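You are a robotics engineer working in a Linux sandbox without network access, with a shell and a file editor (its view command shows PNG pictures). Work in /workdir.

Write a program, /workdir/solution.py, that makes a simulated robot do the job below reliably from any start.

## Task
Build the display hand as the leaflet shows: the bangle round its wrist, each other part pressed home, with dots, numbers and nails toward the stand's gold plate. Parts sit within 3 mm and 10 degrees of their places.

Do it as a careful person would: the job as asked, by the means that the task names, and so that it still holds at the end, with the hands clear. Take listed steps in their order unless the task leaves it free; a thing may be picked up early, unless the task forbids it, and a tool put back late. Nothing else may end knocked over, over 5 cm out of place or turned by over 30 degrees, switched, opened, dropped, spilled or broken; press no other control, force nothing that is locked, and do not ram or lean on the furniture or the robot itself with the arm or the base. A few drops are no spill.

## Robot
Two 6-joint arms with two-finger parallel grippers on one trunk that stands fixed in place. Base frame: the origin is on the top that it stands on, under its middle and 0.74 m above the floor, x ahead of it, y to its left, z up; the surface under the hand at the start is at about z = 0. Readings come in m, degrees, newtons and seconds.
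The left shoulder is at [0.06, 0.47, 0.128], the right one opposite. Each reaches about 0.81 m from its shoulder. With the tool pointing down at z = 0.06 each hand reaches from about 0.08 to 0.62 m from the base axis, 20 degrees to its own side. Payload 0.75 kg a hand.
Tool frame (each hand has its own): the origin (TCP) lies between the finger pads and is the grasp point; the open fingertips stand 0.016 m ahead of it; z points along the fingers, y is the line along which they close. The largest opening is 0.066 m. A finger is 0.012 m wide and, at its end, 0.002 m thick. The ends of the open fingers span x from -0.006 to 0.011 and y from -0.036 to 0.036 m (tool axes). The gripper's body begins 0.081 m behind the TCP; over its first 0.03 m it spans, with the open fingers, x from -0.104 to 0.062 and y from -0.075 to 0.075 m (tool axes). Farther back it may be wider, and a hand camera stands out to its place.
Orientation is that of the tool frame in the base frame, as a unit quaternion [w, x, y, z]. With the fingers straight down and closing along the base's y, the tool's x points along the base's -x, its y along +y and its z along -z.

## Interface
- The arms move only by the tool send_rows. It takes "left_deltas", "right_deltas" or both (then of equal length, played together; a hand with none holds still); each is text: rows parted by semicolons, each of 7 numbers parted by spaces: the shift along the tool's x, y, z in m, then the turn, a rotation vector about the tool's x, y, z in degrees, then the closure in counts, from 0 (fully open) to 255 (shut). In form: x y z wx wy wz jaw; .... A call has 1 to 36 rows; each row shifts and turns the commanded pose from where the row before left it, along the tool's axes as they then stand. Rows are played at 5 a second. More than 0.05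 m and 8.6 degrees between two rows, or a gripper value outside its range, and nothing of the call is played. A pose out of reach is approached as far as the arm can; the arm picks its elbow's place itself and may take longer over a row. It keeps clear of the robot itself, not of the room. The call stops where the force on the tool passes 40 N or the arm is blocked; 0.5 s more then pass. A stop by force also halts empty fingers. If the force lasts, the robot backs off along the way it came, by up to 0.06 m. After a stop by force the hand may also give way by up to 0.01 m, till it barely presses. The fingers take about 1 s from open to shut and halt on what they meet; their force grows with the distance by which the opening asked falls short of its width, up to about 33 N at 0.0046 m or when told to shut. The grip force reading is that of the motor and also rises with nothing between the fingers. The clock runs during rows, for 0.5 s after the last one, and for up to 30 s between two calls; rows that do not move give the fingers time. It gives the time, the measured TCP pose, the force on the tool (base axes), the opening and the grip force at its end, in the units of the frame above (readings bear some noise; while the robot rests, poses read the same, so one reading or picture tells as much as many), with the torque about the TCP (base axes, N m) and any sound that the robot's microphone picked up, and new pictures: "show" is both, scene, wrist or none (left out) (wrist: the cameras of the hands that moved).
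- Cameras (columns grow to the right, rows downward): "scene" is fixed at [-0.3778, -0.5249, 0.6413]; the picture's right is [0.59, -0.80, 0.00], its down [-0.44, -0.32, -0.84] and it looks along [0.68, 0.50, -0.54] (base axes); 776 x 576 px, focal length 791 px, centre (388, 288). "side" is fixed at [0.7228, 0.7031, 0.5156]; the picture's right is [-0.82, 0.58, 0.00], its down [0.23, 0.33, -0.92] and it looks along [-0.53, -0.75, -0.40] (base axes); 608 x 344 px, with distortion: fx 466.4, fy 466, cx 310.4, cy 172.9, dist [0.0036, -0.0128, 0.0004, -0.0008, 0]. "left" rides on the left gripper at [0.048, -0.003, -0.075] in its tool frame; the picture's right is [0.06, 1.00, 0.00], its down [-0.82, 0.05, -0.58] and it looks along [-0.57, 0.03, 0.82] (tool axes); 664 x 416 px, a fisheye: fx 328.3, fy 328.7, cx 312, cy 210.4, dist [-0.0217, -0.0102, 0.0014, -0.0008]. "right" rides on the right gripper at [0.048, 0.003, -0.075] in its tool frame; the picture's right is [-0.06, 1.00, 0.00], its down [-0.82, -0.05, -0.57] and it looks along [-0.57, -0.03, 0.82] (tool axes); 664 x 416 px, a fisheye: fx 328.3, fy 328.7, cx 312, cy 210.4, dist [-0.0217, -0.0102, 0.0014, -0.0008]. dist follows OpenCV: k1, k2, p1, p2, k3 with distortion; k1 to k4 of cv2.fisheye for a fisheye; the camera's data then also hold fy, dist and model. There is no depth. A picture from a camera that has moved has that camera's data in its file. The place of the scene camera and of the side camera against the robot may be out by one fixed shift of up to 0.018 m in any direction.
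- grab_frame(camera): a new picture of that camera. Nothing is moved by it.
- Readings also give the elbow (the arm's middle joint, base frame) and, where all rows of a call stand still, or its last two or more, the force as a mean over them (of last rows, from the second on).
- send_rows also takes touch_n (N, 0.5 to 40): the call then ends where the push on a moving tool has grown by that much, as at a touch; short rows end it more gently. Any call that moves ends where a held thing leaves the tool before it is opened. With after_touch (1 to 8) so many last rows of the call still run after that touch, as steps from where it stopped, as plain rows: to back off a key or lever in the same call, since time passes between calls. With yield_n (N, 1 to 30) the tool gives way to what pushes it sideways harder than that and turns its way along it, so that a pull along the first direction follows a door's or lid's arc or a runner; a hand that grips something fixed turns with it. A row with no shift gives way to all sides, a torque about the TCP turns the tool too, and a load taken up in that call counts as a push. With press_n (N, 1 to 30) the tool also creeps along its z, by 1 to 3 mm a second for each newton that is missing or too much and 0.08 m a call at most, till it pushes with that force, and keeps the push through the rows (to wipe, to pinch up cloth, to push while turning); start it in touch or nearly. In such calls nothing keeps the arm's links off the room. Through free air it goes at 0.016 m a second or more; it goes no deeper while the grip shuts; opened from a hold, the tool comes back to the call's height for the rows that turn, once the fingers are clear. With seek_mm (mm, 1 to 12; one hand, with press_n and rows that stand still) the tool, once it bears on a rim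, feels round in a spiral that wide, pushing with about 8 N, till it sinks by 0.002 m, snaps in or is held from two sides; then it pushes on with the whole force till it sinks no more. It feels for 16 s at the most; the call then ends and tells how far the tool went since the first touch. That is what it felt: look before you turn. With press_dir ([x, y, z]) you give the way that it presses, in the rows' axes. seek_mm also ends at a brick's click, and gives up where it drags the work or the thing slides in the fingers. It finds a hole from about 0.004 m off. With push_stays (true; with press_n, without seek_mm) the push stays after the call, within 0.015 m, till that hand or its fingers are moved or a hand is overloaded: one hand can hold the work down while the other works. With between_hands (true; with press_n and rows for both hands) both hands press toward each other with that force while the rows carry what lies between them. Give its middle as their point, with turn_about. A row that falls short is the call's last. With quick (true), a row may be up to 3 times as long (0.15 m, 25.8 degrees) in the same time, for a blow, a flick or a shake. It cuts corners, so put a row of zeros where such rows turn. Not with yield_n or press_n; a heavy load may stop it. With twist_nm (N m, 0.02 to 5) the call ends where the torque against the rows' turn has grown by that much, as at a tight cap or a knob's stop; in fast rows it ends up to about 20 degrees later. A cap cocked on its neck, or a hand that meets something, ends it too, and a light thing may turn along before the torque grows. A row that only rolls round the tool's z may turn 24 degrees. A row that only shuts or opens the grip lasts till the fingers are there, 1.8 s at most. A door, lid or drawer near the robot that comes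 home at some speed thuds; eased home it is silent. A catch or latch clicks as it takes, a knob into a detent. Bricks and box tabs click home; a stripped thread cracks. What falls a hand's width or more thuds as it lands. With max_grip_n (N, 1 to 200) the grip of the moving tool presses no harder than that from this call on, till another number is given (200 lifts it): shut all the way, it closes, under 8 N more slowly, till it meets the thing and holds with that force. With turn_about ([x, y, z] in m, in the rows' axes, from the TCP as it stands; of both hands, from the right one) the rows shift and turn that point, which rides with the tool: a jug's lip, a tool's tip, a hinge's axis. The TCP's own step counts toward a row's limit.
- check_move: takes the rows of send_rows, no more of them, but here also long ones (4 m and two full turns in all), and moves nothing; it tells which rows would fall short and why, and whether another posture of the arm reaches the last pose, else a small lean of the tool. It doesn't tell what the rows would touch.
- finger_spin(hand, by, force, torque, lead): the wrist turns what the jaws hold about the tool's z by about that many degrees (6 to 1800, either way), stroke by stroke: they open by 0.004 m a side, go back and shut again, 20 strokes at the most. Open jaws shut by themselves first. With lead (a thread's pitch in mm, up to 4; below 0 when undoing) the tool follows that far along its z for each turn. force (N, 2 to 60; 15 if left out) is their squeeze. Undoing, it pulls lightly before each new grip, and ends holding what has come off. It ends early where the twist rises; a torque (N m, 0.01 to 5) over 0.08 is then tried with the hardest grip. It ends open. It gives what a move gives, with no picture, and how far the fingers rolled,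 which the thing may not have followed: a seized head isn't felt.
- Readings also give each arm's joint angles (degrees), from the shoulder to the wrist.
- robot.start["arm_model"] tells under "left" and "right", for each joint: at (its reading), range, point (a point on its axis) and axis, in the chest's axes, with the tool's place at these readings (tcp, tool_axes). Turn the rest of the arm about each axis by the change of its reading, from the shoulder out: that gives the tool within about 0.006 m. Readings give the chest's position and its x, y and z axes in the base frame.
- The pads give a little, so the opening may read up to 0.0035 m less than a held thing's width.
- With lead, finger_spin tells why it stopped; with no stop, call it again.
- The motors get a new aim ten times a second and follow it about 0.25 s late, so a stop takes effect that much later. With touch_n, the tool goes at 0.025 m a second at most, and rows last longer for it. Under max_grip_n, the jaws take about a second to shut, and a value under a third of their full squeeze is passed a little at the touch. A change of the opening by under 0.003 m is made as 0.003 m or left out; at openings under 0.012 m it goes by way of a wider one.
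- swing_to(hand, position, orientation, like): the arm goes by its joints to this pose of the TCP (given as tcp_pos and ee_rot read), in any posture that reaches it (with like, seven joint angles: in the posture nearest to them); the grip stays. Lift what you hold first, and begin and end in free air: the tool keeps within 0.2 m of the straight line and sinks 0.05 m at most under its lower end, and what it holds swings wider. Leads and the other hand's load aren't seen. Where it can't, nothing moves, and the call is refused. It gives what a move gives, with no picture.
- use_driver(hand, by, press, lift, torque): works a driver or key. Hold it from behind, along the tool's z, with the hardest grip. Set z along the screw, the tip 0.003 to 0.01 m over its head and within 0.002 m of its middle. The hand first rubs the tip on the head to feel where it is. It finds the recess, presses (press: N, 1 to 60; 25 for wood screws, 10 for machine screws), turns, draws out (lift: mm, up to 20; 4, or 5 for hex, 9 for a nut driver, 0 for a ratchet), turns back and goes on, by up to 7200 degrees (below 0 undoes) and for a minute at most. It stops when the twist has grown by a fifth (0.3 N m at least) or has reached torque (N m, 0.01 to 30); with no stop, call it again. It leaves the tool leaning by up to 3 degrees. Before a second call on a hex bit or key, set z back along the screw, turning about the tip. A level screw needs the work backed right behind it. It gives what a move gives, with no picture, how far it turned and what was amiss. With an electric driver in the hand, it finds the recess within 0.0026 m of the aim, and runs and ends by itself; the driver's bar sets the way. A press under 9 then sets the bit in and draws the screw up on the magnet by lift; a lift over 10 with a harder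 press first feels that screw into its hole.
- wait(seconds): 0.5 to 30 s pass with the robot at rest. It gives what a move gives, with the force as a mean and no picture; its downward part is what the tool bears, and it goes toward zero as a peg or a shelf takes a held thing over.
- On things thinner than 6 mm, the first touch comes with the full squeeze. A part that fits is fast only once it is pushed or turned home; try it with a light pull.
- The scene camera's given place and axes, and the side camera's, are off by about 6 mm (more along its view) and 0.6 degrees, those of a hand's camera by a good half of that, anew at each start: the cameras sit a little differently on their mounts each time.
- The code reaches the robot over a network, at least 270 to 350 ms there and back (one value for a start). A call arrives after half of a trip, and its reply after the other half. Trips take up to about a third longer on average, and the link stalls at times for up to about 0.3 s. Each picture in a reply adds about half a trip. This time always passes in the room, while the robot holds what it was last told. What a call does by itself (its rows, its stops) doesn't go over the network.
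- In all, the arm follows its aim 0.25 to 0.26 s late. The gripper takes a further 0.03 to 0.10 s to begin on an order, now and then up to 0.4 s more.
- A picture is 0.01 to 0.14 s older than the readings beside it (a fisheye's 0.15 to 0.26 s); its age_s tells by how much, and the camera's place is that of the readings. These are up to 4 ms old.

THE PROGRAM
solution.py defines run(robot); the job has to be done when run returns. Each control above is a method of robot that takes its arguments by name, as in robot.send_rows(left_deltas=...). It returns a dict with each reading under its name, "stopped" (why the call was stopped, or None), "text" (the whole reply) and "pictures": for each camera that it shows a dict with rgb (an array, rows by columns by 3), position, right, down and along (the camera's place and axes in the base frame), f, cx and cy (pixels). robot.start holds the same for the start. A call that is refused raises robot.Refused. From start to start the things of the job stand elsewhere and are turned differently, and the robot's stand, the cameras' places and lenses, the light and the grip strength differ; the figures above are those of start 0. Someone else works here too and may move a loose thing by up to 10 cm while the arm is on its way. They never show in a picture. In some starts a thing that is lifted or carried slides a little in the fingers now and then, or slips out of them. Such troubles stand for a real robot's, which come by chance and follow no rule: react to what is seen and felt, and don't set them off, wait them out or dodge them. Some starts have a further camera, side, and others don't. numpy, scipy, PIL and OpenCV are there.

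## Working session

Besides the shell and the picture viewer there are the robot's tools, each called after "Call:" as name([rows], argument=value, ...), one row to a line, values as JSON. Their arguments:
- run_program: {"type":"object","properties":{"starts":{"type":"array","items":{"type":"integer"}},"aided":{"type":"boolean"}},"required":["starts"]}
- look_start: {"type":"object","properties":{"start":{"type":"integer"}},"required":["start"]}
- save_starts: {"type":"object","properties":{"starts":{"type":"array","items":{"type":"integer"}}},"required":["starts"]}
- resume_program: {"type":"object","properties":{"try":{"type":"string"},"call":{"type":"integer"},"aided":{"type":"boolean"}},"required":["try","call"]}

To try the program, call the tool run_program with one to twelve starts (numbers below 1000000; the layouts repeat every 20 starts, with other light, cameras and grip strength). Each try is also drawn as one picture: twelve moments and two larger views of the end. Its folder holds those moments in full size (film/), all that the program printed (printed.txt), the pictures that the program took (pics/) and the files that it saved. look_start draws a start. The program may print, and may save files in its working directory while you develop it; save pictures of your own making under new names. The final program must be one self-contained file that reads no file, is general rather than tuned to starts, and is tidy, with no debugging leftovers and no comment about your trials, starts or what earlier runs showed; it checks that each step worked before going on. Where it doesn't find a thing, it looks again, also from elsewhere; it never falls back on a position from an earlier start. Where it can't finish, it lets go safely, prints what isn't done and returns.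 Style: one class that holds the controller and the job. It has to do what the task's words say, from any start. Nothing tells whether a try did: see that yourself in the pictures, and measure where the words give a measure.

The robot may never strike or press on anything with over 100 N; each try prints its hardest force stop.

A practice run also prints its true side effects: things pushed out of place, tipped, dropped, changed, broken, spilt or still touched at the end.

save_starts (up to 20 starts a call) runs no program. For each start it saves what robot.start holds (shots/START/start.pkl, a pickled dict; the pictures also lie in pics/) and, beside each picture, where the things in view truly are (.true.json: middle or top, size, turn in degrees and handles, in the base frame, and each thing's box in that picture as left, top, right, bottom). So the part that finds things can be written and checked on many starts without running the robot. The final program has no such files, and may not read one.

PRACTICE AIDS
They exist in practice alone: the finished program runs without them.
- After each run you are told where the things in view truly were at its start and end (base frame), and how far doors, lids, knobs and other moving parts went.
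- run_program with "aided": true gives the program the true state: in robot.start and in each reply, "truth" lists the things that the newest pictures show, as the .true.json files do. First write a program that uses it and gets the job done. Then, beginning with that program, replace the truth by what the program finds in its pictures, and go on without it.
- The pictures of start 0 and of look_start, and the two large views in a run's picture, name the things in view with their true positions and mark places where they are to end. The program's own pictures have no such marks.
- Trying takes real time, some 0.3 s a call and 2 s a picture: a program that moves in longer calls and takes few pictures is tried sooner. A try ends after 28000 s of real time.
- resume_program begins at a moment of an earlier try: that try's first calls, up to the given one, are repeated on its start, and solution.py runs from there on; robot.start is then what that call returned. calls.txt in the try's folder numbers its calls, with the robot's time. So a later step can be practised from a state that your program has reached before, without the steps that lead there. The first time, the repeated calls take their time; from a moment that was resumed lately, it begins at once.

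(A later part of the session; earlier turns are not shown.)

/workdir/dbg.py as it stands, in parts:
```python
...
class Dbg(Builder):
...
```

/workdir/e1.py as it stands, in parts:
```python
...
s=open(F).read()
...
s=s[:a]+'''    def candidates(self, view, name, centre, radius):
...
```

Call:
run_program(starts=[909,910,911,912,913,914,915,916,917,918,919,920])

```text
start 909: the program ran to its end; ended at 1175 s after 558 calls; force stops 0; side effects: none; picture: runs/039_start909/film.png
truly, at the start (base frame, m): hand stand middle [0.288, 0.046, 0.017], turned 129.0 degrees; jade bangle middle [0.278, 0.365, 0.01], turned -100.0 degrees; wrist piece middle [0.261, 0.266, 0.032], turned -100.0 degrees; palm piece middle [0.373, 0.299, 0.046], turned -100.0 degrees; thumb piece middle [0.368, -0.229, 0.031], turned -85.0 degrees; index finger piece middle [0.359, -0.119, 0.038], turned -85.0 degrees; middle finger piece middle [0.371, -0.266, 0.044], turned -85.0 degrees; ring finger piece middle [0.362, -0.156, 0.041], turned -85.0 degrees; little finger piece middle [0.365, -0.192, 0.033], turned -85.0 degrees; red nail tip middle [0.272, -0.163, 0.021], turned -85.0 degrees; pink nail tip middle [0.281, -0.274, 0.021], turned -85.0 degrees; gold nail tip middle [0.268, -0.127, 0.021], turned -85.0 degrees; purple nail tip middle [0.275, -0.2, 0.021], turned -85.0 degrees; teal nail tip middle [0.278, -0.237, 0.021], turned -85.0 degrees; white finger tray middle [0.315, -0.197, 0.009], turned -85.0 degrees; grey hand part tray middle [0.314, 0.31, 0.006], turned -100.0 degrees
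truly, at the end (base frame, m): hand stand middle [0.288, 0.045, 0.017], turned 129.0 degrees; jade bangle middle [0.288, 0.045, 0.024], turned 94.0 degrees; wrist piece middle [0.287, 0.045, 0.046], turned 130.0 degrees; palm piece middle [0.295, 0.036, 0.1], turned 130.0 degrees; thumb piece middle [0.323, 0.002, 0.118], turned 130.0 degrees; index finger piece middle [0.307, 0.02, 0.163], turned 129.0 degrees; middle finger piece middle [0.294, 0.037, 0.17], turned 130.0 degrees; ring finger piece middle [0.281, 0.053, 0.166], turned 130.0 degrees; little finger piece middle [0.267, 0.069, 0.158], turned 130.0 degrees; red nail tip middle [0.323, 0.002, 0.153], turned 131.0 degrees; pink nail tip middle [0.308, 0.021, 0.204], turned 129.0 degrees; gold nail tip middle [0.294, 0.037, 0.217], turned 130.0 degrees; purple nail tip middle [0.281, 0.053, 0.21], turned 131.0 degrees; teal nail tip middle [0.267, 0.069, 0.194], turned 130.0 degrees; grey hand part tray middle [0.314, 0.309, 0.006], turned -100.0 degrees; white finger tray middle [0.316, -0.197, 0.009], turned -85.0 degrees

start 910: the program ran to its end; ended at 1212 s after 596 calls; force stops 0; side effects: none; picture: runs/039_start910/film.png
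truly, at the start (base frame, m): hand stand middle [0.299, -0.009, 0.017], turned 26.0 degrees; jade bangle middle [0.233, 0.296, 0.01], turned -90.0 degrees; wrist piece middle [0.233, 0.196, 0.032], turned -90.0 degrees; palm piece middle [0.338, 0.248, 0.046], turned -90.0 degrees; thumb piece middle [0.323, -0.267, 0.031], turned -84.0 degrees; index finger piece middle [0.311, -0.157, 0.038], turned -84.0 degrees; middle finger piece middle [0.327, -0.304, 0.044], turned -84.0 degrees; ring finger piece middle [0.315, -0.194, 0.041], turned -84.0 degrees; little finger piece middle [0.319, -0.23, 0.033], turned -84.0 degrees; red nail tip middle [0.225, -0.204, 0.021], turned -84.0 degrees; pink nail tip middle [0.237, -0.314, 0.021], turned -84.0 degrees; gold nail tip middle [0.221, -0.167, 0.021], turned -84.0 degrees; purple nail tip middle [0.229, -0.24, 0.021], turned -84.0 degrees; teal nail tip middle [0.233, -0.277, 0.021], turned -84.0 degrees; display hand leaflet middle [0.539, -0.158, 0.133], turned -93.0 degrees; white finger tray middle [0.269, -0.236, 0.009], turned -84.0 degrees
truly, at the end (base frame, m): hand stand middle [0.3, -0.009, 0.017], turned 25.0 degrees; jade bangle middle [0.299, -0.009, 0.024], turned -7.0 degrees; wrist piece middle [0.299, -0.009, 0.046], turned 25.0 degrees; palm piece middle [0.289, -0.014, 0.1], turned 25.0 degrees; thumb piece middle [0.249, -0.032, 0.118], turned 24.0 degrees; index finger piece middle [0.271, -0.022, 0.163], turned 24.0 degrees; middle finger piece middle [0.29, -0.013, 0.17], turned 25.0 degrees; ring finger piece middle [0.309, -0.004, 0.166], turned 24.0 degrees; little finger piece middle [0.328, 0.004, 0.158], turned 25.0 degrees; red nail tip middle [0.249, -0.033, 0.152], turned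 24.0 degrees; pink nail tip middle [0.271, -0.022, 0.204], turned 27.0 degrees; gold nail tip middle [0.29, -0.013, 0.218], turned 28.0 degrees; purple nail tip middle [0.309, -0.005, 0.211], turned 27.0 degrees; teal nail tip middle [0.328, 0.004, 0.194], turned 20.0 degrees; grey hand part tray middle [0.278, 0.248, 0.006], turned -90.0 degrees; white finger tray middle [0.269, -0.236, 0.009], turned -84.0 degrees

start 911: the program ran to its end; ended at 3195 s after 1443 calls; force stops 0; side effects: none; picture: runs/039_start911/film.png
truly, at the start (base frame, m): hand stand middle [0.31, -0.058, 0.017], turned 62.0 degrees; jade bangle middle [0.297, 0.257, 0.01], turned -107.0 degrees; wrist piece middle [0.268, 0.161, 0.032], turned -107.0 degrees; palm piece middle [0.383, 0.18, 0.046], turned -107.0 degrees; thumb piece middle [0.379, -0.324, 0.031], turned -82.0 degrees; index finger piece middle [0.364, -0.214, 0.038], turned -82.0 degrees; middle finger piece middle [0.384, -0.361, 0.044], turned -82.0 degrees; ring finger piece middle [0.369, -0.251, 0.041], turned -82.0 degrees; little finger piece middle [0.374, -0.288, 0.033], turned -82.0 degrees; red nail tip middle [0.279, -0.263, 0.021], turned -82.0 degrees; pink nail tip middle [0.294, -0.373, 0.021], turned -82.0 degrees; gold nail tip middle [0.274, -0.227, 0.021], turned -82.0 degrees; purple nail tip middle [0.284, -0.3, 0.021], turned -82.0 degrees; teal nail tip middle [0.289, -0.337, 0.021], turned -82.0 degrees; grey hand part tray middle [0.326, 0.198, 0.006], turned -107.0 degrees; white finger tray middle [0.324, -0.294, 0.009], turned -82.0 degrees
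truly, at the end (base frame, m): hand stand middle [0.309, -0.057, 0.017], turned 64.0 degrees; jade bangle middle [0.31, -0.055, 0.024], turned 141.0 degrees; wrist piece middle [0.308, -0.057, 0.046], turned 64.0 degrees; palm piece middle [0.303, -0.067, 0.1], turned 63.0 degrees; thumb piece middle [0.283, -0.107, 0.118], turned 63.0 degrees; index finger piece middle [0.294, -0.085, 0.163], turned 62.0 degrees; middle finger piece middle [0.303, -0.066, 0.17], turned 64.0 degrees; ring finger piece middle [0.313, -0.048, 0.166], turned 62.0 degrees; little finger piece middle [0.322, -0.029, 0.158], turned 64.0 degrees; red nail tip middle [0.283, -0.107, 0.153], turned 64.0 degrees; pink nail tip middle [0.294, -0.086, 0.204], turned 62.0 degrees; gold nail tip middle [0.303, -0.067, 0.217], turned 61.0 degrees; purple nail tip middle [0.313, -0.048, 0.21], turned 62.0 degrees; teal nail tip middle [0.323, -0.029, 0.195], turned 62.0 degrees; white finger tray middle [0.324, -0.295, 0.009], turned -83.0 degrees; grey hand part tray middle [0.326, 0.198, 0.006], turned -107.0 degrees
index: the index is not where it was

start 912: the program ran to its end; ended at 1224 s after 607 calls; force stops 0; side effects: none; picture: runs/039_start912/film.png
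truly, at the start (base frame, m): hand stand middle [0.263, 0.051, 0.017], turned -16.0 degrees; jade bangle middle [0.224, 0.336, 0.01], turned -80.0 degrees; wrist piece middle [0.242, 0.237, 0.032], turned -80.0 degrees; palm piece middle [0.336, 0.307, 0.046], turned -80.0 degrees; thumb piece middle [0.329, -0.243, 0.031], turned -85.0 degrees; index finger piece middle [0.32, -0.132, 0.038], turned -85.0 degrees; middle finger piece middle [0.333, -0.28, 0.044], turned -85.0 degrees; ring finger piece middle [0.323, -0.169, 0.041], turned -85.0 degrees; little finger piece middle [0.326, -0.206, 0.033], turned -85.0 degrees; red nail tip middle [0.233, -0.177, 0.021], turned -85.0 degrees; pink nail tip middle [0.242, -0.288, 0.021], turned -85.0 degrees; gold nail tip middle [0.229, -0.14, 0.021], turned -85.0 degrees; purple nail tip middle [0.236, -0.214, 0.021], turned -85.0 degrees; teal nail tip middle [0.239, -0.251, 0.021], turned -85.0 degrees; white finger tray middle [0.276, -0.21, 0.009], turned -85.0 degrees; display hand leaflet middle [0.525, -0.175, 0.133], turned -92.0 degrees
truly, at the end (base frame, m): hand stand middle [0.261, 0.05, 0.017], turned -14.0 degrees; jade bangle middle [0.26, 0.05, 0.024], turned 87.0 degrees; wrist piece middle [0.262, 0.05, 0.046], turned -14.0 degrees; palm piece middle [0.25, 0.053, 0.1], turned -14.0 degrees; thumb piece middle [0.207, 0.064, 0.118], turned -15.0 degrees; index finger piece middle [0.231, 0.058, 0.163], turned -15.0 degrees; middle finger piece middle [0.251, 0.053, 0.17], turned -15.0 degrees; ring finger piece middle [0.272, 0.048, 0.166], turned -15.0 degrees; little finger piece middle [0.292, 0.042, 0.158], turned -15.0 degrees; red nail tip middle [0.207, 0.064, 0.152], turned -11.0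 degrees; pink nail tip middle [0.231, 0.058, 0.204], turned -15.0 degrees; gold nail tip middle [0.251, 0.052, 0.217], turned -14.0 degrees; purple nail tip middle [0.272, 0.047, 0.21], turned -16.0 degrees; teal nail tip middle [0.292, 0.042, 0.194], turned -15.0 degrees; grey hand part tray middle [0.277, 0.297, 0.006], turned -80.0 degrees; white finger tray middle [0.276, -0.211, 0.009], turned -85.0 degrees
bangle: the bangle is not where it was
ring nail: a move leads out of reach

start 913: the program ran to its end; ended at 1152 s after 554 calls; force stops 0; side effects: none; picture: runs/039_start913/film.png
truly, at the start (base frame, m): hand stand middle [0.156, 0.001, 0.017], turned 61.0 degrees; jade bangle middle [0.176, 0.294, 0.01], turned -86.0 degrees; wrist piece middle [0.182, 0.194, 0.032], turned -86.0 degrees; palm piece middle [0.284, 0.252, 0.046], turned -86.0 degrees; thumb piece middle [0.284, -0.272, 0.031], turned -83.0 degrees; index finger piece middle [0.27, -0.162, 0.038], turned -83.0 degrees; middle finger piece middle [0.288, -0.309, 0.044], turned -83.0 degrees; ring finger piece middle [0.275, -0.199, 0.041], turned -83.0 degrees; little finger piece middle [0.279, -0.235, 0.033], turned -83.0 degrees; red nail tip middle [0.185, -0.21, 0.021], turned -83.0 degrees; pink nail tip middle [0.198, -0.32, 0.021], turned -83.0 degrees; gold nail tip middle [0.18, -0.173, 0.021], turned -83.0 degrees; purple nail tip middle [0.189, -0.247, 0.021], turned -83.0 degrees; teal nail tip middle [0.194, -0.283, 0.021], turned -83.0 degrees; display hand leaflet middle [0.477, -0.124, 0.133], turned -95.0 degrees; grey hand part tray middle [0.224, 0.249, 0.006], turned -86.0 degrees
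truly, at the end (base frame, m): hand stand middle [0.156, 0.001, 0.017], turned 61.0 degrees; jade bangle middle [0.156, 0.002, 0.024], turned 153.0 degrees; wrist piece middle [0.155, 0.001, 0.046], turned 62.0 degrees; palm piece middle [0.149, -0.009, 0.1], turned 61.0 degrees; thumb piece middle [0.128, -0.048, 0.118], turned 62.0 degrees; index finger piece middle [0.14, -0.026, 0.163], turned 61.0 degrees; middle finger piece middle [0.15, -0.008, 0.17], turned 62.0 degrees; ring finger piece middle [0.16, 0.011, 0.166], turned 62.0 degrees; little finger piece middle [0.17, 0.029, 0.158], turned 62.0 degrees; red nail tip middle [0.128, -0.048, 0.152], turned 62.0 degrees; pink nail tip middle [0.14, -0.027, 0.205], turned 59.0 degrees; gold nail tip middle [0.15, -0.008, 0.217], turned 59.0 degrees; purple nail tip middle [0.16, 0.01, 0.211], turned 61.0 degrees; teal nail tip middle [0.17, 0.029, 0.194], turned 61.0 degrees; grey hand part tray middle [0.224, 0.249, 0.006], turned -87.0 degrees; white finger tray middle [0.23, -0.242, 0.009], turned -83.0 degrees

start 914: the program ran to its end; ended at 1429 s after 702 calls; force stops 0; side effects: none; picture: runs/039_start914/film.png
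truly, at the start (base frame, m): hand stand middle [0.209, -0.007, 0.017], turned -168.0 degrees; jade bangle middle [0.229, 0.304, 0.01], turned -95.0 degrees; wrist piece middle [0.221, 0.204, 0.032], turned -95.0 degrees; palm piece middle [0.329, 0.248, 0.046], turned -95.0 degrees; thumb piece middle [0.307, -0.292, 0.031], turned -95.0 degrees; index finger piece middle [0.317, -0.181, 0.038], turned -95.0 degrees; middle finger piece middle [0.304, -0.329, 0.044], turned -95.0 degrees; ring finger piece middle [0.313, -0.218, 0.041], turned -95.0 degrees; little finger piece middle [0.31, -0.255, 0.033], turned -95.0 degrees; red nail tip middle [0.223, -0.21, 0.021], turned -95.0 degrees; pink nail tip middle [0.214, -0.321, 0.021], turned -95.0 degrees; gold nail tip middle [0.226, -0.173, 0.021], turned -95.0 degrees; purple nail tip middle [0.22, -0.247, 0.021], turned -95.0 degrees; teal nail tip middle [0.217, -0.284, 0.021], turned -95.0 degrees; display hand leaflet middle [0.529, -0.212, 0.133], turned -82.0 degrees; white finger tray middle [0.26, -0.251, 0.009], turned -95.0 degrees
truly, at the end (base frame, m): hand stand middle [0.209, -0.008, 0.017], turned -168.0 degrees; jade bangle middle [0.21, -0.009, 0.024], turned 90.0 degrees; wrist piece middle [0.209, -0.009, 0.046], turned -168.0 degrees; palm piece middle [0.221, -0.007, 0.1], turned -168.0 degrees; thumb piece middle [0.264, 0.002, 0.118], turned -168.0 degrees; index finger piece middle [0.24, -0.003, 0.163], turned -169.0 degrees; middle finger piece middle [0.22, -0.007, 0.17], turned -169.0 degrees; ring finger piece middle [0.199, -0.011, 0.166], turned -169.0 degrees; little finger piece middle [0.179, -0.015, 0.158], turned -169.0 degrees; red nail tip middle [0.264, 0.003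, 0.152], turned -165.0 degrees; pink nail tip middle [0.24, -0.002, 0.204], turned -167.0 degrees; gold nail tip middle [0.221, -0.007, 0.218], turned -168.0 degrees; purple nail tip middle [0.199, -0.011, 0.21], turned -173.0 degrees; teal nail tip middle [0.179, -0.015, 0.194], turned -170.0 degrees; grey hand part tray middle [0.27, 0.253, 0.006], turned -95.0 degrees; white finger tray middle [0.263, -0.25, 0.009], turned -95.0 degrees
thumb nail: it does not go onto its seat

start 915: the program ran to its end; ended at 1345 s after 652 calls; force stops 0; side effects: none; picture: runs/039_start915/film.png
truly, at the start (base frame, m): hand stand middle [0.25, -0.054, 0.017], turned 156.0 degrees; jade bangle middle [0.284, 0.24, 0.01], turned -95.0 degrees; wrist piece middle [0.276, 0.141, 0.032], turned -95.0 degrees; palm piece middle [0.384, 0.184, 0.046], turned -95.0 degrees; thumb piece middle [0.389, -0.317, 0.031], turned -84.0 degrees; index finger piece middle [0.378, -0.206, 0.038], turned -84.0 degrees; middle finger piece middle [0.393, -0.354, 0.044], turned -84.0 degrees; ring finger piece middle [0.382, -0.243, 0.041], turned -84.0 degrees; little finger piece middle [0.386, -0.28, 0.033], turned -84.0 degrees; red nail tip middle [0.292, -0.252, 0.021], turned -84.0 degrees; pink nail tip middle [0.303, -0.363, 0.021], turned -84.0 degrees; gold nail tip middle [0.288, -0.215, 0.021], turned -84.0 degrees; purple nail tip middle [0.296, -0.289, 0.021], turned -84.0 degrees; teal nail tip middle [0.299, -0.326, 0.021], turned -84.0 degrees; pink staff t-shirt middle [0.484, 0.446, 0.049], its own corners (two of the hem, then the upper outer ends) [[0.608, 0.451, 0.013], [0.472, 0.449, 0.005], [0.585, 0.521, 0.005], [0.558, 0.384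, 0.005]], the middle of its top edge [0.347, 0.477, 0.006], 12% lying open; shirt basket middle [0.475, 0.45, 0.035], turned -90.0 degrees
truly, at the end (base frame, m): hand stand middle [0.25, -0.053, 0.017], turned 156.0 degrees; jade bangle middle [0.248, -0.053, 0.024], turned -51.0 degrees; wrist piece middle [0.249, -0.054, 0.046], turned 157.0 degrees; palm piece middle [0.26, -0.058, 0.1], turned 157.0 degrees; thumb piece middle [0.301, -0.075, 0.118], turned 157.0 degrees; index finger piece middle [0.279, -0.066, 0.163], turned 156.0 degrees; middle finger piece middle [0.259, -0.058, 0.17], turned 157.0 degrees; ring finger piece middle [0.24, -0.05, 0.166], turned 157.0 degrees; little finger piece middle [0.22, -0.042, 0.158], turned 157.0 degrees; red nail tip middle [0.302, -0.075, 0.152], turned 156.0 degrees; pink nail tip middle [0.279, -0.066, 0.204], turned 157.0 degrees; gold nail tip middle [0.259, -0.057, 0.217], turned 153.0 degrees; purple nail tip middle [0.24, -0.049, 0.21], turned 153.0 degrees; teal nail tip middle [0.221, -0.041, 0.194], turned 155.0 degrees; white finger tray middle [0.337, -0.285, 0.009], turned -84.0 degrees; grey hand part tray middle [0.326, 0.189, 0.006], turned -95.0 degrees
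bangle: the jaws do not get to it
bangle: it slipped out of the jaws

start 916: the program ran to its end; ended at 1215 s after 597 calls; force stops 0; side effects: none; picture: runs/039_start916/film.png
truly, at the start (base frame, m): hand stand middle [0.299, -0.035, 0.017], turned -180.0 degrees; jade bangle middle [0.225, 0.276, 0.01], turned -79.0 degrees; wrist piece middle [0.245, 0.178, 0.032], turned -79.0 degrees; palm piece middle [0.337, 0.25, 0.046], turned -79.0 degrees; thumb piece middle [0.325, -0.277, 0.031], turned -90.0 degrees; index finger piece middle [0.325, -0.166, 0.038], turned -90.0 degrees; middle finger piece middle [0.325, -0.314, 0.044], turned -90.0 degrees; ring finger piece middle [0.325, -0.203, 0.041], turned -90.0 degrees; little finger piece middle [0.325, -0.24, 0.033], turned -90.0 degrees; red nail tip middle [0.234, -0.203, 0.021], turned -90.0 degrees; pink nail tip middle [0.235, -0.314, 0.021], turned -90.0 degrees; gold nail tip middle [0.234, -0.166, 0.021], turned -90.0 degrees; purple nail tip middle [0.234, -0.24, 0.021], turned -90.0 degrees; teal nail tip middle [0.235, -0.277, 0.021], turned -90.0 degrees; white finger tray middle [0.275, -0.24, 0.009], turned -90.0 degrees; display hand leaflet middle [0.541, -0.074, 0.133], turned -85.0 degrees
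truly, at the end (base frame, m): hand stand middle [0.298, -0.033, 0.017], turned 179.0 degrees; jade bangle middle [0.296, -0.034, 0.024], turned 103.0 degrees; wrist piece middle [0.298, -0.034, 0.046], turned 180.0 degrees; palm piece middle [0.309, -0.034, 0.1], turned 180.0 degrees; thumb piece middle [0.354, -0.034, 0.118], turned 180.0 degrees; index finger piece middle [0.329, -0.034, 0.163], turned 179.0 degrees; middle finger piece middle [0.308, -0.034, 0.17], turned 180.0 degrees; ring finger piece middle [0.287, -0.034, 0.166], turned 180.0 degrees; little finger piece middle [0.266, -0.034, 0.158], turned 180.0 degrees; red nail tip middle [0.354, -0.033, 0.152], turned 180.0 degrees; pink nail tip middle [0.329, -0.034, 0.204], turned 179.0 degrees; gold nail tip middle [0.308, -0.034, 0.217], turned 178.0 degrees; purple nail tip middle [0.287, -0.034, 0.21], turned 179.0 degrees; teal nail tip middle [0.266, -0.033, 0.194], turned 179.0 degrees; white finger tray middle [0.276, -0.241, 0.009], turned -90.0 degrees; grey hand part tray middle [0.278, 0.238, 0.006], turned -79.0 degrees

start 917: the program ran to its end; ended at 1075 s after 561 calls; force stops 0; side effects: none; picture: runs/039_start917/film.png
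truly, at the start (base frame, m): hand stand middle [0.315, -0.038, 0.017], turned -129.0 degrees; jade bangle middle [0.281, 0.268, 0.01], turned -90.0 degrees; wrist piece middle [0.28, 0.169, 0.032], turned -90.0 degrees; palm piece middle [0.386, 0.219, 0.046], turned -90.0 degrees; thumb piece middle [0.372, -0.332, 0.031], turned -89.0 degrees; index finger piece middle [0.37, -0.221, 0.038], turned -89.0 degrees; middle finger piece middle [0.373, -0.369, 0.044], turned -89.0 degrees; ring finger piece middle [0.371, -0.258, 0.041], turned -89.0 degrees; little finger piece middle [0.372, -0.295, 0.033], turned -89.0 degrees; red nail tip middle [0.28, -0.26, 0.021], turned -89.0 degrees; pink nail tip middle [0.282, -0.371, 0.021], turned -89.0 degrees; gold nail tip middle [0.28, -0.223, 0.021], turned -89.0 degrees; purple nail tip middle [0.281, -0.297, 0.021], turned -89.0 degrees; teal nail tip middle [0.282, -0.334, 0.021], turned -89.0 degrees; grey hand part tray middle [0.326, 0.22, 0.006], turned -90.0 degrees; white finger tray middle [0.322, -0.296, 0.009], turned -89.0 degrees
truly, at the end (base frame, m): hand stand middle [0.315, -0.038, 0.017], turned -129.0 degrees; jade bangle middle [0.316, -0.038, 0.024], turned 19.0 degrees; wrist piece middle [0.316, -0.038, 0.046], turned -129.0 degrees; palm piece middle [0.324, -0.03, 0.1], turned -130.0 degrees; thumb piece middle [0.352, 0.005, 0.118], turned -130.0 degrees; index finger piece middle [0.336, -0.014, 0.163], turned -130.0 degrees; middle finger piece middle [0.323, -0.03, 0.17], turned -130.0 degrees; ring finger piece middle [0.309, -0.047, 0.166], turned -127.0 degrees; little finger piece middle [0.296, -0.063, 0.158], turned -130.0 degrees; red nail tip middle [0.351, 0.005,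 0.152], turned -130.0 degrees; pink nail tip middle [0.336, -0.014, 0.205], turned -130.0 degrees; gold nail tip middle [0.323, -0.03, 0.217], turned -129.0 degrees; purple nail tip middle [0.309, -0.046, 0.21], turned -130.0 degrees; teal nail tip middle [0.295, -0.063, 0.194], turned -128.0 degrees; white finger tray middle [0.321, -0.297, 0.009], turned -89.0 degrees; grey hand part tray middle [0.326, 0.22, 0.006], turned -90.0 degrees

start 918: the program ran to its end; ended at 1149 s after 565 calls; force stops 0; side effects: none; picture: runs/039_start918/film.png
truly, at the start (base frame, m): hand stand middle [0.224, -0.014, 0.017], turned 172.0 degrees; jade bangle middle [0.21, 0.291, 0.01], turned -78.0 degrees; wrist piece middle [0.23, 0.193, 0.032], turned -78.0 degrees; palm piece middle [0.323, 0.265, 0.046], turned -78.0 degrees; thumb piece middle [0.33, -0.292, 0.031], turned -87.0 degrees; index finger piece middle [0.324, -0.181, 0.038], turned -87.0 degrees; middle finger piece middle [0.332, -0.329, 0.044], turned -87.0 degrees; ring finger piece middle [0.326, -0.218, 0.041], turned -87.0 degrees; little finger piece middle [0.328, -0.255, 0.033], turned -87.0 degrees; red nail tip middle [0.236, -0.223, 0.021], turned -87.0 degrees; pink nail tip middle [0.242, -0.334, 0.021], turned -87.0 degrees; gold nail tip middle [0.234, -0.186, 0.021], turned -87.0 degrees; purple nail tip middle [0.238, -0.26, 0.021], turned -87.0 degrees; teal nail tip middle [0.24, -0.297, 0.021], turned -87.0 degrees; display hand leaflet middle [0.538, -0.114, 0.133], turned -88.0 degrees; white finger tray middle [0.278, -0.258, 0.009], turned -87.0 degrees
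truly, at the end (base frame, m): hand stand middle [0.225, -0.014, 0.017], turned 172.0 degrees; jade bangle middle [0.224, -0.016, 0.024], turned 97.0 degrees; wrist piece middle [0.224, -0.015, 0.046], turned 172.0 degrees; palm piece middle [0.236, -0.017, 0.1], turned 172.0 degrees; thumb piece middle [0.28, -0.022, 0.118], turned 172.0 degrees; index finger piece middle [0.256, -0.019, 0.163], turned 172.0 degrees; middle finger piece middle [0.235, -0.016, 0.17], turned 173.0 degrees; ring finger piece middle [0.214, -0.014, 0.166], turned 173.0 degrees; little finger piece middle [0.193, -0.011, 0.158], turned 173.0 degrees; red nail tip middle [0.28, -0.022, 0.152], turned 171.0 degrees; pink nail tip middle [0.256, -0.019, 0.204], turned 174.0 degrees; gold nail tip middle [0.235, -0.017, 0.217], turned 172.0 degrees; purple nail tip middle [0.214, -0.013, 0.21], turned 169.0 degrees; teal nail tip middle [0.193, -0.01, 0.194], turned 170.0 degrees; white finger tray middle [0.279, -0.258, 0.009], turned -87.0 degrees; grey hand part tray middle [0.264, 0.253, 0.006], turned -78.0 degrees

start 919: the program ran to its end; ended at 1057 s after 538 calls; force stops 0; side effects: none; picture: runs/039_start919/film.png
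truly, at the start (base frame, m): hand stand middle [0.238, 0.015, 0.017], turned -145.0 degrees; jade bangle middle [0.229, 0.317, 0.01], turned -98.0 degrees; wrist piece middle [0.215, 0.218, 0.032], turned -98.0 degrees; palm piece middle [0.326, 0.255, 0.046], turned -98.0 degrees; thumb piece middle [0.313, -0.288, 0.031], turned -89.0 degrees; index finger piece middle [0.31, -0.177, 0.038], turned -89.0 degrees; middle finger piece middle [0.313, -0.325, 0.044], turned -89.0 degrees; ring finger piece middle [0.311, -0.214, 0.041], turned -89.0 degrees; little finger piece middle [0.312, -0.251, 0.033], turned -89.0 degrees; red nail tip middle [0.221, -0.216, 0.021], turned -89.0 degrees; pink nail tip middle [0.223, -0.327, 0.021], turned -89.0 degrees; gold nail tip middle [0.22, -0.179, 0.021], turned -89.0 degrees; purple nail tip middle [0.221, -0.253, 0.021], turned -89.0 degrees; teal nail tip middle [0.222, -0.29, 0.021], turned -89.0 degrees; display hand leaflet middle [0.49, -0.225, 0.133], turned -92.0 degrees; white finger tray middle [0.262, -0.252, 0.009], turned -89.0 degrees
truly, at the end (base frame, m): hand stand middle [0.238, 0.014, 0.017], turned -145.0 degrees; jade bangle middle [0.239, 0.013, 0.024], turned 24.0 degrees; wrist piece middle [0.239, 0.014, 0.046], turned -145.0 degrees; palm piece middle [0.248, 0.021, 0.1], turned -144.0 degrees; thumb piece middle [0.284, 0.047, 0.118], turned -144.0 degrees; index finger piece middle [0.264, 0.033, 0.163], turned -144.0 degrees; middle finger piece middle [0.247, 0.02, 0.17], turned -145.0 degrees; ring finger piece middle [0.23, 0.008, 0.166], turned -144.0 degrees; little finger piece middle [0.213, -0.005, 0.158], turned -144.0 degrees; red nail tip middle [0.283, 0.047, 0.152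], turned -144.0 degrees; pink nail tip middle [0.264, 0.033, 0.204], turned -146.0 degrees; gold nail tip middle [0.247, 0.02, 0.217], turned -147.0 degrees; purple nail tip middle [0.23, 0.008, 0.21], turned -144.0 degrees; teal nail tip middle [0.213, -0.004, 0.194], turned -144.0 degrees; grey hand part tray middle [0.266, 0.264, 0.006], turned -98.0 degrees; white finger tray middle [0.263, -0.253, 0.009], turned -89.0 degrees

start 920: the program ran to its end; ended at 1119 s after 556 calls; force stops 0; side effects: none; picture: runs/039_start920/film.png
truly, at the start (base frame, m): hand stand middle [0.167, -0.047, 0.017], turned -178.0 degrees; jade bangle middle [0.18, 0.288, 0.01], turned -90.0 degrees; wrist piece middle [0.18, 0.188, 0.032], turned -90.0 degrees; palm piece middle [0.285, 0.24, 0.046], turned -90.0 degrees; thumb piece middle [0.27, -0.28, 0.031], turned -84.0 degrees; index finger piece middle [0.259, -0.169, 0.038], turned -84.0 degrees; middle finger piece middle [0.273, -0.316, 0.044], turned -84.0 degrees; ring finger piece middle [0.262, -0.206, 0.041], turned -84.0 degrees; little finger piece middle [0.266, -0.243, 0.033], turned -84.0 degrees; red nail tip middle [0.172, -0.215, 0.021], turned -84.0 degrees; pink nail tip middle [0.183, -0.325, 0.021], turned -84.0 degrees; gold nail tip middle [0.169, -0.178, 0.021], turned -84.0 degrees; purple nail tip middle [0.176, -0.252, 0.021], turned -84.0 degrees; teal nail tip middle [0.179, -0.288, 0.021], turned -84.0 degrees; pink staff t-shirt middle [0.384, 0.496, 0.049], its own corners (two of the hem, then the upper outer ends) [[0.508, 0.501, 0.013], [0.372, 0.499, 0.005], [0.485, 0.571, 0.005], [0.458, 0.434, 0.005]], the middle of its top edge [0.247, 0.526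, 0.006], 12% lying open; shirt basket middle [0.375, 0.5, 0.035], turned -90.0 degrees
truly, at the end (base frame, m): hand stand middle [0.167, -0.047, 0.017], turned -178.0 degrees; jade bangle middle [0.166, -0.047, 0.024], turned 87.0 degrees; wrist piece middle [0.167, -0.048, 0.046], turned -178.0 degrees; palm piece middle [0.179, -0.048, 0.1], turned -178.0 degrees; thumb piece middle [0.223, -0.046, 0.118], turned -178.0 degrees; index finger piece middle [0.199, -0.047, 0.163], turned -179.0 degrees; middle finger piece middle [0.178, -0.048, 0.17], turned -178.0 degrees; ring finger piece middle [0.157, -0.048, 0.166], turned -179.0 degrees; little finger piece middle [0.136, -0.049, 0.158], turned -179.0 degrees; red nail tip middle [0.223, -0.046, 0.152], turned -179.0 degrees; pink nail tip middle [0.198, -0.047, 0.205], turned -178.0 degrees; gold nail tip middle [0.178, -0.048, 0.218], turned -177.0 degrees; purple nail tip middle [0.157, -0.048, 0.211], turned 180.0 degrees; teal nail tip middle [0.136, -0.049, 0.194], turned -178.0 degrees; white finger tray middle [0.218, -0.248, 0.009], turned -84.0 degrees; grey hand part tray middle [0.225, 0.24, 0.006], turned -90.0 degrees
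```

```bash
cd /workdir; cmp solution.py sol039.py && echo same; ls runs/039_start911/film; ls runs/039_start911/pics | wc -l; cat runs/039_start911/printed.txt; grep grab runs/039_start911/calls.txt | awk '{printf "%s:%d ",$1,$2}' | cut -c1-1500
```

```text
same
00_0s.png
01_85s.png
02_138s.png
03_298s.png
04_473s.png
05_831s.png
06_1028s.png
07_1412s.png
08_1753s.png
09_2404s.png
10_2812s.png
11_3195s.png
680
index: the index is not where it was
7:10 10:18 13:25 16:35 19:39 22:43 25:50 35:68 40:88 45:96 72:142 75:152 84:166 88:179 93:187 111:215 115:229 123:241 127:258 132:266 158:311 163:321 166:326 169:335 172:340 175:348 178:354 181:360 184:368 188:379 192:392 195:400 198:405 201:411 204:418 207:425 211:437 215:449 218:459 221:464 224:470 227:474 233:486 236:491 239:496 242:502 245:507 250:516 253:520 256:526 259:533 262:540 266:552 270:564 273:573 276:579 279:585 282:593 286:604 290:617 293:627 296:633 299:639 302:646 306:658 310:670 313:680 316:685 319:692 322:699 326:711 330:724 334:735 337:741 340:747 343:753 346:759 350:770 354:782 357:791 362:801 365:806 368:811 371:817 374:823 379:831 382:836 385:842 388:849 391:856 395:867 399:880 402:889 405:894 408:900 411:906 414:913 418:925 422:937 425:946 428:951 431:957 434:963 437:969 440:976 444:988 448:1000 452:1014 457:1024 460:1029 463:1034 466:1040 469:1046 474:1056 477:1066 485:1079 489:1091 494:1100 512:1127 516:1133 519:1139 522:1145 525:1153 529:1164 533:1177 536:1186 539:1192 542:1199 545:1206 549:1218 553:1230 556:1238 559:1245 562:1250 565:1256 568:1261 573:1272 576:1276 579:1281 582:1288 585:1293 590:1302 593:1306 596:1312 599:1318 602:1326 606:1338 610:1350 613:1360 616:1366 619:1372 622:1380 626:1391 630:1404 633:1413 636:1419 639:1425 642:1433 646:1444 650:1457 654:1468 657:1472 660:1478 663:1484 666:1492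 670:1503 674:1516 678:1527 681:1531 686:1541 689:1546 692:1551 695:1558 698:1563 703:1571 706:1576 709:1582 712:1588 715:1596 719:1607 723:1619 726
```

View /workdir/runs/039_start911/film.png

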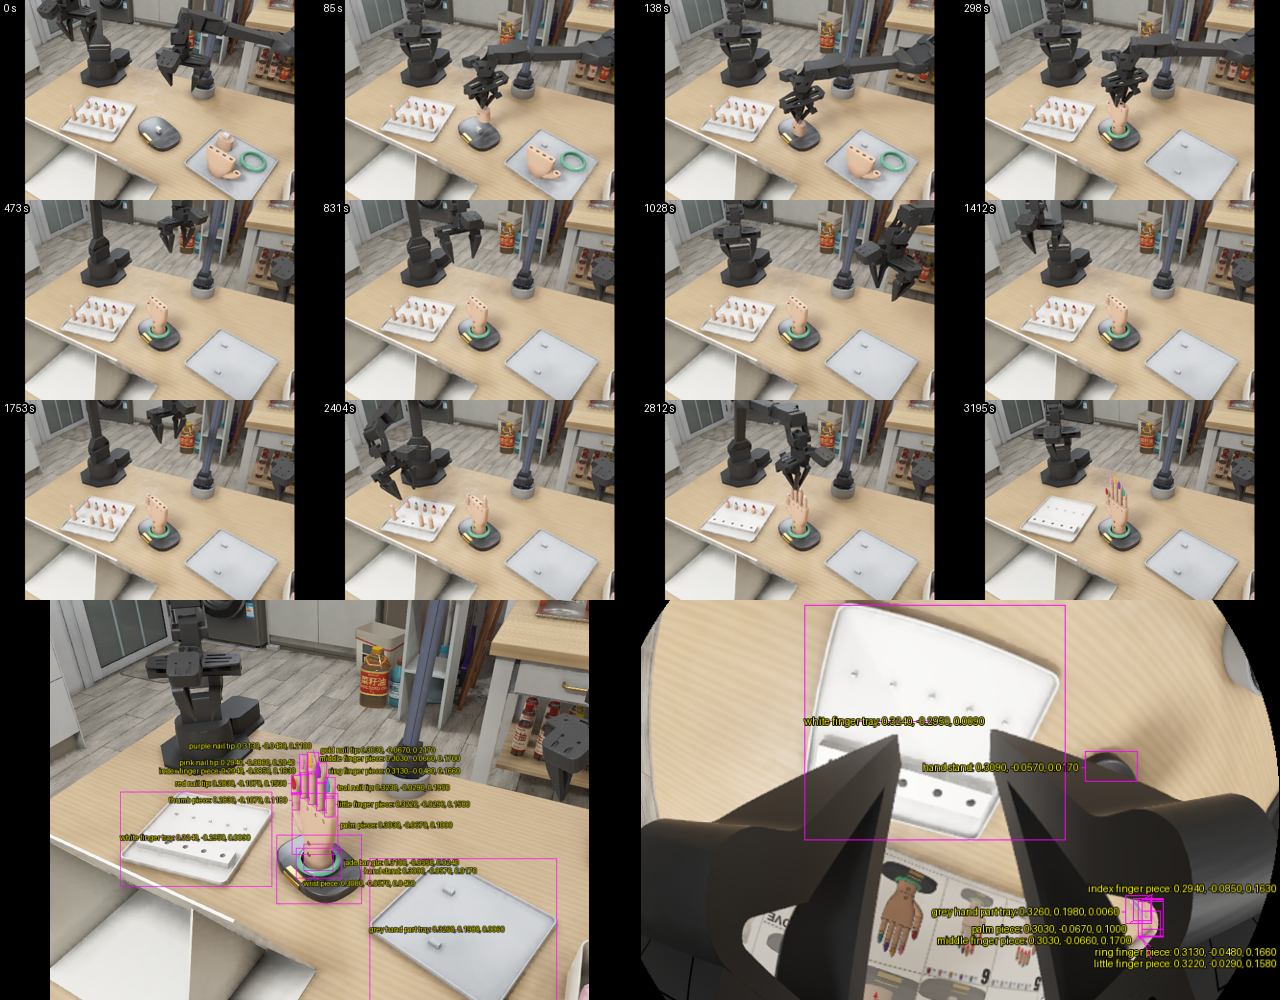

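```bash
cd /workdir && cat > x5.py <<'E'
from dbg import *
class Enough(Exception): pass
class X(Dbg):
    def survey(s,spot,names):
        if len(s.robot.log)>290: raise Enough
        Dbg.survey(s,spot,names)
    def pick(s,name):
        if name=='thumb': raise Enough
        Dbg.pick(s,name)
    def build(s):
        try: Dbg.build(s)
        except Enough: pass
E
printf "import sys; sys.path.insert(0,'/workdir')\nfrom x5 import *\ndef run(robot): dev_run(robot,X)\n" > solution.py; cat src/c_vision.py
```

```text
# ---------------------------------------------------------------- pictures

UNSURE = 0.5
CORNER, GRAIN = np.array([-0.1, -0.4, 0.0]), 2 * MM  # of a map of the table


def toned(view, tones):
    """A view with these tones, which are light, warmth and redness, and with their slopes."""
    soft = cv2.GaussianBlur(tones, (0, 0), 2)
    scale = np.full_like(soft, 2)
    scale[..., 0] /= soft[..., 0] + 25
    return changed(view, tones=tones, slopes=[np.gradient(soft, axis=axis) * scale for axis in (1, 0)])


def view_of(picture):
    red, green, blue = np.moveaxis(cv2.GaussianBlur(picture["rgb"].astype(np.float32), (0, 0), 0.7), 2, 0)
    light = 0.3 * red + 0.5 * green + 0.2 * blue
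    view = Record(focal=np.array([picture["f"], picture["fy"]]), bend=np.array(picture["dist"][:4]),
                  centre=np.array([picture["cx"], picture["cy"]]), size=np.array(light.shape[::-1]),
                  hidden=np.zeros(light.shape, np.uint8), skin=None, cues=CUES)
    warmth, redness = (red - blue) / (light + 15), (red - 2 * green + blue) / (light + 15)
    return toned(view, np.dstack([light, warmth, redness]))


def flushed(view):
    """A view for fallen parts. Their tops may be in shade, and their skin has to stand out from the
    table's wood, which is as warm but less red. Where the light glares, there is no telling."""
    light, warmth, redness = np.moveaxis(cv2.GaussianBlur(view.tones, (0, 0), 1), 2, 0)
    lit = light >= min(70, np.median(light))
    warmth = warmth - np.percentile(warmth[lit], 75)
    redness = redness - np.percentile(redness[lit & (warmth > -0.05)], 35)
    skin = np.clip(np.min([(redness - 0.02) / 0.05, (warmth + 0.19) / 0.1, (light - 45) / 25], 0), 0, 1)
    view = changed(view, skin=np.maximum(skin, light > 232), cues=CUES.copy())
    view.cues[BRIGHT] = CUES[ANY]
    return toned(view, view.tones + np.dstack([0 * skin, 0 * skin, 0.1 * skin]))


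def project(view, points):
    """Fisheye pixels of points in the camera's frame."""
    aside = np.maximum(np.hypot(points[..., 0], points[..., 1]), 1e-9)
    angle = np.arctan2(aside, points[..., 2])
    bent = angle * np.polyval(np.r_[view.bend[::-1], 1], np.minimum(angle ** 2, 2))
    return points[..., :2] * (bent / aside)[..., None] * view.focal + view.centre


def rays_of(view, pixels):
    flat = (np.asarray(pixels, float) - view.centre) / view.focal
    angle = bent = np.maximum(np.linalg.norm(flat, axis=-1, keepdims=True), 1e-9)
    for _ in range(8):
        angle = bent / np.polyval(np.r_[view.bend[::-1], 1], angle ** 2)
    return np.concatenate([flat * np.sin(angle) / bent, np.cos(angle)], -1)


def lookup(image, pixels):
    return cv2.remap(image, np.asarray(pixels, np.float32), None, cv2.INTER_LINEAR,
                     borderMode=cv2.BORDER_REPLICATE)


def in_sight(view, pixels):
    column, row = np.moveaxis(np.clip(pixels.round().astype(int), 0, view.size - 1), -1, 0)
    return (np.all((pixels > 3) & (pixels < view.size - 4), -1) & (view.hidden[row, column] == 0)
            & (np.linalg.norm(pixels - view.centre, axis=-1) < 330))


def pierced(hull, eye, points):
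    """For the rays from an eye through points: how far past each one they enter a convex body."""
    length = np.linalg.norm(points - eye, axis=1)
    rays = (points - eye) / length[:, None]
    toward = hull.middle - eye
    past = np.full(len(points), np.inf)
    near = toward @ toward - (rays @ toward) ** 2 < (hull.radius + MM) ** 2
    if near.any():
        rate = rays[near] @ hull.planes[:, :3].T
        at = (0.4 * MM - hull.planes @ np.r_[eye, 1]) / np.where(rate == 0, 1e-9, rate)
        enter, leave = np.where(rate < 0, at, -1).max(1), np.where(rate >= 0, at, 9).min(1)
        past[near] = np.where((enter < leave) & (leave > 0), enter - length[near], np.inf)
    return past


def showing(shape, pose, others, points, piece, skin):
    """Which points of a shape are neither hidden nor, being skin, seen against more skin."""
    clear = np.ones(len(points), bool)
    for other, place in [(shape, pose)] + others:
        back = inverse(place)
        local = apply(back @ pose, points)
        for number, hull in other.hulls:
            past = pierced(hull, back[:3, 3], local)
            lost = (past < -2 * MM) | (past < 1) & skin & hull.skin
            clear &= ~lost | (other is shape) & (piece == number)
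    return clear


def outline(view, shape, pose, others, gap=3.0):
    """Points along those edges of a shape that the camera sees, a gap of pixels apart."""
    sight = inverse(pose)[:3, 3] - shape.start
    one, other = (np.sum(normal * sight, 1) >= 0 for normal in (shape.one, shape.other))
    cue = np.where(one != other, shape.outline, UNSEEN)
    cue = np.where((cue == UNSEEN) & (one | other), shape.crease, cue)
    edge = np.flatnonzero(cue != UNSEEN)
    ends = project(view, apply(pose, [shape.start[edge], shape.end[edge]]))
    length = np.minimum(np.linalg.norm(ends[1] - ends[0], axis=1), 400)
    marks = np.arange(gap / 2, length.sum(), gap)
    index = np.searchsorted(length.cumsum(), marks)
    edge, share = edge[index], (length.cumsum()[index] - marks) / length[index]
    along = shape.end[edge] - shape.start[edge]
    points = shape.end[edge] - share[:, None] * along
    keep = in_sight(view, project(view, apply(pose, points)))
    keep[keep] = showing(shape, pose, others, points[keep], shape.piece[edge[keep]],
                         cue[edge[keep]] == SKIN)
    out = shape.out[edge]
    crease = (one & other)[edge] & np.any(shape.one != shape.other, 1)[edge]
    out[crease] = shape.one[edge[crease]] * (1, 1, 0)
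    return Record(points=points[keep], along=along[keep], out=out[keep], cue=cue[edge[keep]])


def drawn(view, edges, pose):
    """The edge points' pixels, their outward normals and their motion with a step of the pose."""
    points = apply(pose, edges.points)
    pixels = project(view, points)
    rates = np.stack([project(view, points + 1e-5 * axis) - pixels for axis in pose[:3, :3].T], -1)
    rates /= 1e-5
    normals = unit(np.einsum("nij,nj->ni", rates, edges.along))[:, ::-1] * (1, -1)
    normals *= np.where(np.einsum("ni,nij,nj->n", normals, rates, edges.out) < 0, -1, 1)[:, None]
    return pixels, normals, np.concatenate([rates, np.cross(edges.points[:, None], rates)], -1)


def contrast(change, cues):
    """How well changes of tone (points by tries by 3) agree with each point's cue."""
    size = np.sqrt(np.square(change) @ np.array([1, 1, 3], np.float32))
    return cues[:, :1] * size + np.einsum("nmk,nk->nm", change, cues[:, 1:])


def nearest_edges(view, pixels, normals, cue, reach):
    """For each point: how far along its normal the likeliest edge lies, and how clear that is."""
    steps = np.arange(-reach - 3, reach + 3.1, 0.5)
    line = pixels[:, None] + normals[:, None] * steps[:, None]
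    tones = sum(lookup(view.tones, line + k * normals[:, None, ::-1] * (1, -1)) for k in (-1, 0, 1)) / 3
    change = 2 * gaussian_filter1d(tones, 1.5, axis=1, order=1)
    change[..., 0] /= uniform_filter1d(tones[..., 0], 9, axis=1) + 25
    fit = contrast(change, view.cues[cue])
    before, here, after = fit[:, :-2], fit[:, 1:-1], fit[:, 2:]
    steps = steps[1:-1]
    peaks = (here >= before) & (here > after) & (here > 0) & (np.abs(steps) <= reach)
    score = np.sqrt(here * peaks) * np.exp(-0.5 * (steps / (0.8 * reach)) ** 2)
    best = np.arange(len(pixels)), score.argmax(1)
    bow = np.minimum(before + after - 2 * here, -1e-9)[best]
    offsets = steps[best[1]] + 0.5 * np.clip(0.5 * (before - after)[best] / bow, -1, 1)
    return offsets, np.clip((here[best] - 0.012) / 0.04, 0, 1) * peaks[best]


def evidence(view, drawing, cue, steps):
    """How well a drawn outline lies on edges after each of some small steps of its pose."""
    pixels, normals, rates = drawing
    spots = (pixels[:, None] + np.swapaxes(rates @ steps.T, 1, 2)).astype(np.float32)
    change = sum(lookup(slope, spots) * part[:, None, None].astype(np.float32)
                 for slope, part in zip(view.slopes, normals.T))
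    return np.tanh(np.maximum(contrast(change, view.cues[cue]), 0) / 0.05).mean(0)


def thinned(edges, most):
    few = slice(None, None, len(edges.cue) // most + 1)
    return Record(**{key: value[few] for key, value in vars(edges).items()})


def rough_fit(view, edges, pose, prior, spread):
    """The pose near this one whose outline lies best on edges, by a narrowing random search."""
    drawing = drawn(view, edges, pose)
    metric = np.einsum("nij,nik->jk", drawing[2], drawing[2]) / len(edges.cue)
    stiffness = np.linalg.inv(spread)
    random = np.random.default_rng(0)
    best = np.zeros((1, 6))
    for width in (60, 10, 5, 2.5):
        root = np.linalg.cholesky(np.linalg.inv(stiffness / 1.5 + metric / width ** 2))
        tries = np.r_[best, best[random.integers(len(best), size=400)]
                      + random.normal(size=(400, 6)) @ root.T]
        away = tries + step_to(prior, pose)
        cost = 0.004 * np.sum(away @ stiffness * away, 1) - evidence(view, drawing, edges.cue, tries)
        best = tries[np.argsort(cost)[:16]]
    return moved(pose, best[0])


def fine_fit(view, edges, pose, prior, spread, reaches):
    """Pulls the outline onto the edges. It may also lie a little outside or inside them all round."""
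    stiffness = np.linalg.inv(spread)
    swell = 0.0
    for reach in reaches:
        pixels, normals, rates = drawn(view, edges, pose)
        offsets, clear = nearest_edges(view, pixels + swell * normals, normals, edges.cue, reach)
        slope = np.c_[np.einsum("ni,nij->nj", normals, rates), np.ones(len(pixels))]
        offsets, step = offsets + swell, np.r_[np.zeros(6), swell]
        for scale in (reach, reach / 2, reach / 3):
            miss = offsets - slope @ step
            weight = clear / (1 + (miss / max(scale, 0.8)) ** 2) ** 2
            info, pull = (slope.T * weight) @ slope, (slope.T * weight) @ offsets
            info[6, 6] += 1 / 0.3 ** 2
            held = np.r_[stiffness @ step_to(prior, pose), 0]
            step = np.linalg.solve(info + np.pad(stiffness, (0, 1)), pull - held)
        fit = Record(
            at=pose, pose=moved(pose, step[:6]), count=len(pixels),
            info=info[:6, :6] - np.outer(info[6, :6], info[6, :6]) / info[6, 6],
            pull=pull[:6] - info[6, :6] * pull[6] / info[6, 6],
            quality=np.mean(np.minimum(2 * clear, 1) * np.exp(-0.5 * (offsets - slope @ step) ** 2)))
        pose, swell = fit.pose, step[6]
    return fit


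def match(view, shape, prior, spread, others):
    """Fits a shape's pose in the camera's frame to the picture; None if too little of it shows."""
    pose = prior
    edges = outline(view, shape, pose, others, 5.0)
    if len(edges.cue) < 8:
        return None
    rates = drawn(view, edges, pose)[2]
    if np.einsum("nij,jk,nik->n", rates, spread, rates).mean() > 3 ** 2:
        pose = rough_fit(view, thinned(edges, 80), pose, prior, spread)
    for reaches in ((5, 4), (3, 2, 2)):
        edges = outline(view, shape, pose, others)
        if len(edges.cue) < 12:
            return None
        fit = fine_fit(view, edges, pose, prior, spread, reaches)
        pose = fit.pose
    return fit


def colouring(view, part, points):
    """How like a part's own colour the picture is at points (spots by tries by 3) before the camera."""
    pixels = project(view, points)
    if view.skin is not None:
        return np.clip(2 * np.mean(lookup(view.skin, pixels) * in_sight(view, pixels), 0) - 0.6, 0, 1)
    size = np.linalg.norm(part.tint)
    way = part.tint / size
    off = lookup(view.tones, pixels)[..., 1:] - part.tint
    cast = 0.22 if part.kind == "stand" else 0.1  # its gloss takes on the light's colour
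    off = np.hypot(off @ way / (cast + 0.4 * size), off @ (way[::-1] * (1, -1)) / (cast + 0.15 * size))
    return np.mean(np.exp(-0.5 * off ** 2) * in_sight(view, pixels), 0)


def marking(view, part, pose, others):
    """How plainly a part's mark shows: above 1 if it is there. Where it is out of sight, UNSURE."""
    mark = part.mark
    points = apply(pose, mark.points)
    pixels = project(view, points)
    if (not in_sight(view, pixels).all() or unit(points[0].mean(0)) @ pose[:3, :3] @ mark.facing > -0.3
            or not showing(part.shape, pose, others, mark.points[0], 0, False).all()):
        return UNSURE
    tones = lookup(view.tones, pixels)
    level = tones / (tones[0, :, 0].mean() + 25, 1, 1) @ CUES[mark.cue, 1:]
    return (np.median(level[1:], 1).min() - np.percentile(level[0], 20)) / mark.strength


def relief_of(bodies):
    """A map of the height of convex bodies on the table, each given with its pose."""
    points = np.dstack(np.meshgrid(np.arange(400), np.arange(400), 0)).reshape(-1, 3) * GRAIN + CORNER
    depths = [pierced(hull, apply(inverse(pose), pose[:3, 3] + 8 * UP), apply(inverse(pose), points))
              for hull, pose in bodies]
    return -np.min(depths, 0, initial=0).reshape(400, 400).astype(np.float32)


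def sunk(part, pose, relief, shifts=(0, 0, 0)):
    """How far points of a part lie beneath a relief, after each of some shifts."""
    points = apply(pose, part.shape.cloud[::len(part.shape.cloud) // 120])[:, None] + shifts
    return lookup(relief, (points - CORNER)[..., :2] / GRAIN) - points[..., 2]


def landings(part, place, shifts, relief):
    """Where a part comes to rest at some shifts from a place. On what stands there, it tips the way
    that lets it sink lowest. Yields poses, each with the shifts that lead on from it."""
    if relief is None or sunk(part, place, relief, shifts).max() < 5 * MM:
        yield place, shifts
        return
    middle = apply(place, part.shape.cloud.mean(0))
    tips = np.r_[[np.zeros(3)], oval(0, 12 * DEG, corners=6), oval(0, 24 * DEG, corners=10)]
    poses = [frame(middle, tip) @ frame(-middle) @ place for tip in tips]
    heights = np.array([sunk(part, pose, relief, shifts).max(0) for pose in poses])
    for k in np.unique(heights.argmin(0)):
        ends = (shifts + np.outer(heights[k], UP))[heights.argmin(0) == k]
        yield shifted(poses[k], ends.mean(0)), ends - ends.mean(0)


def scan(view, camera, part, rests, relief, centre, radius, count):
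    """The likeliest poses of a part that is in one of its rests somewhere round a point."""
    size = np.ptp(part.shape.cloud[:, :2], axis=0).max()
    cell = 24 * MM if size < 30 * MM else 39 * MM
    grid = np.array(list(product(*[np.linspace(-cell / 2, cell / 2, 13)] * 2, [0])))
    spots = [(centre[0] + x, centre[1] + y, 0) for x, y in
             product(np.arange(-radius, radius + cell / 2, cell), repeat=2) if np.hypot(x, y) < radius + cell]
    back, found = inverse(camera), []
    for spot, rest in product(spots, rests):
        for place, shifts in landings(part, shifted(rest, spot), grid, relief):
            colour = colouring(view, part, apply(back, apply(place, part.spots)[:, None] + shifts))
            if colour.max() < 0.3:
                continue
            edges = thinned(outline(view, part.shape, back @ place, []), 60)
            if len(edges.cue) > 10:
                score = np.sqrt(colour) * evidence(view, drawn(view, edges, back @ place), edges.cue,
                                                   np.c_[shifts @ place[:3, :3], 0 * shifts])
                found.append((score.max(), shifted(place, shifts[score.argmax()])))
    best, least = [], np.array([cell / 2] * 3 + [1] * 3) / (1 if relief is None else 2.5)
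    for score, pose in sorted(found, key=lambda option: -option[0])[:1000]:
        near = [step_to(pose, other) for other in best if apart(pose, other) < size + cell]
        distinct = all(np.any(np.abs(step) > least) for step in near)
        if len(best) < count and score > 0.2 and distinct and len(near) < 20:
            best.append(pose)
    return best
```

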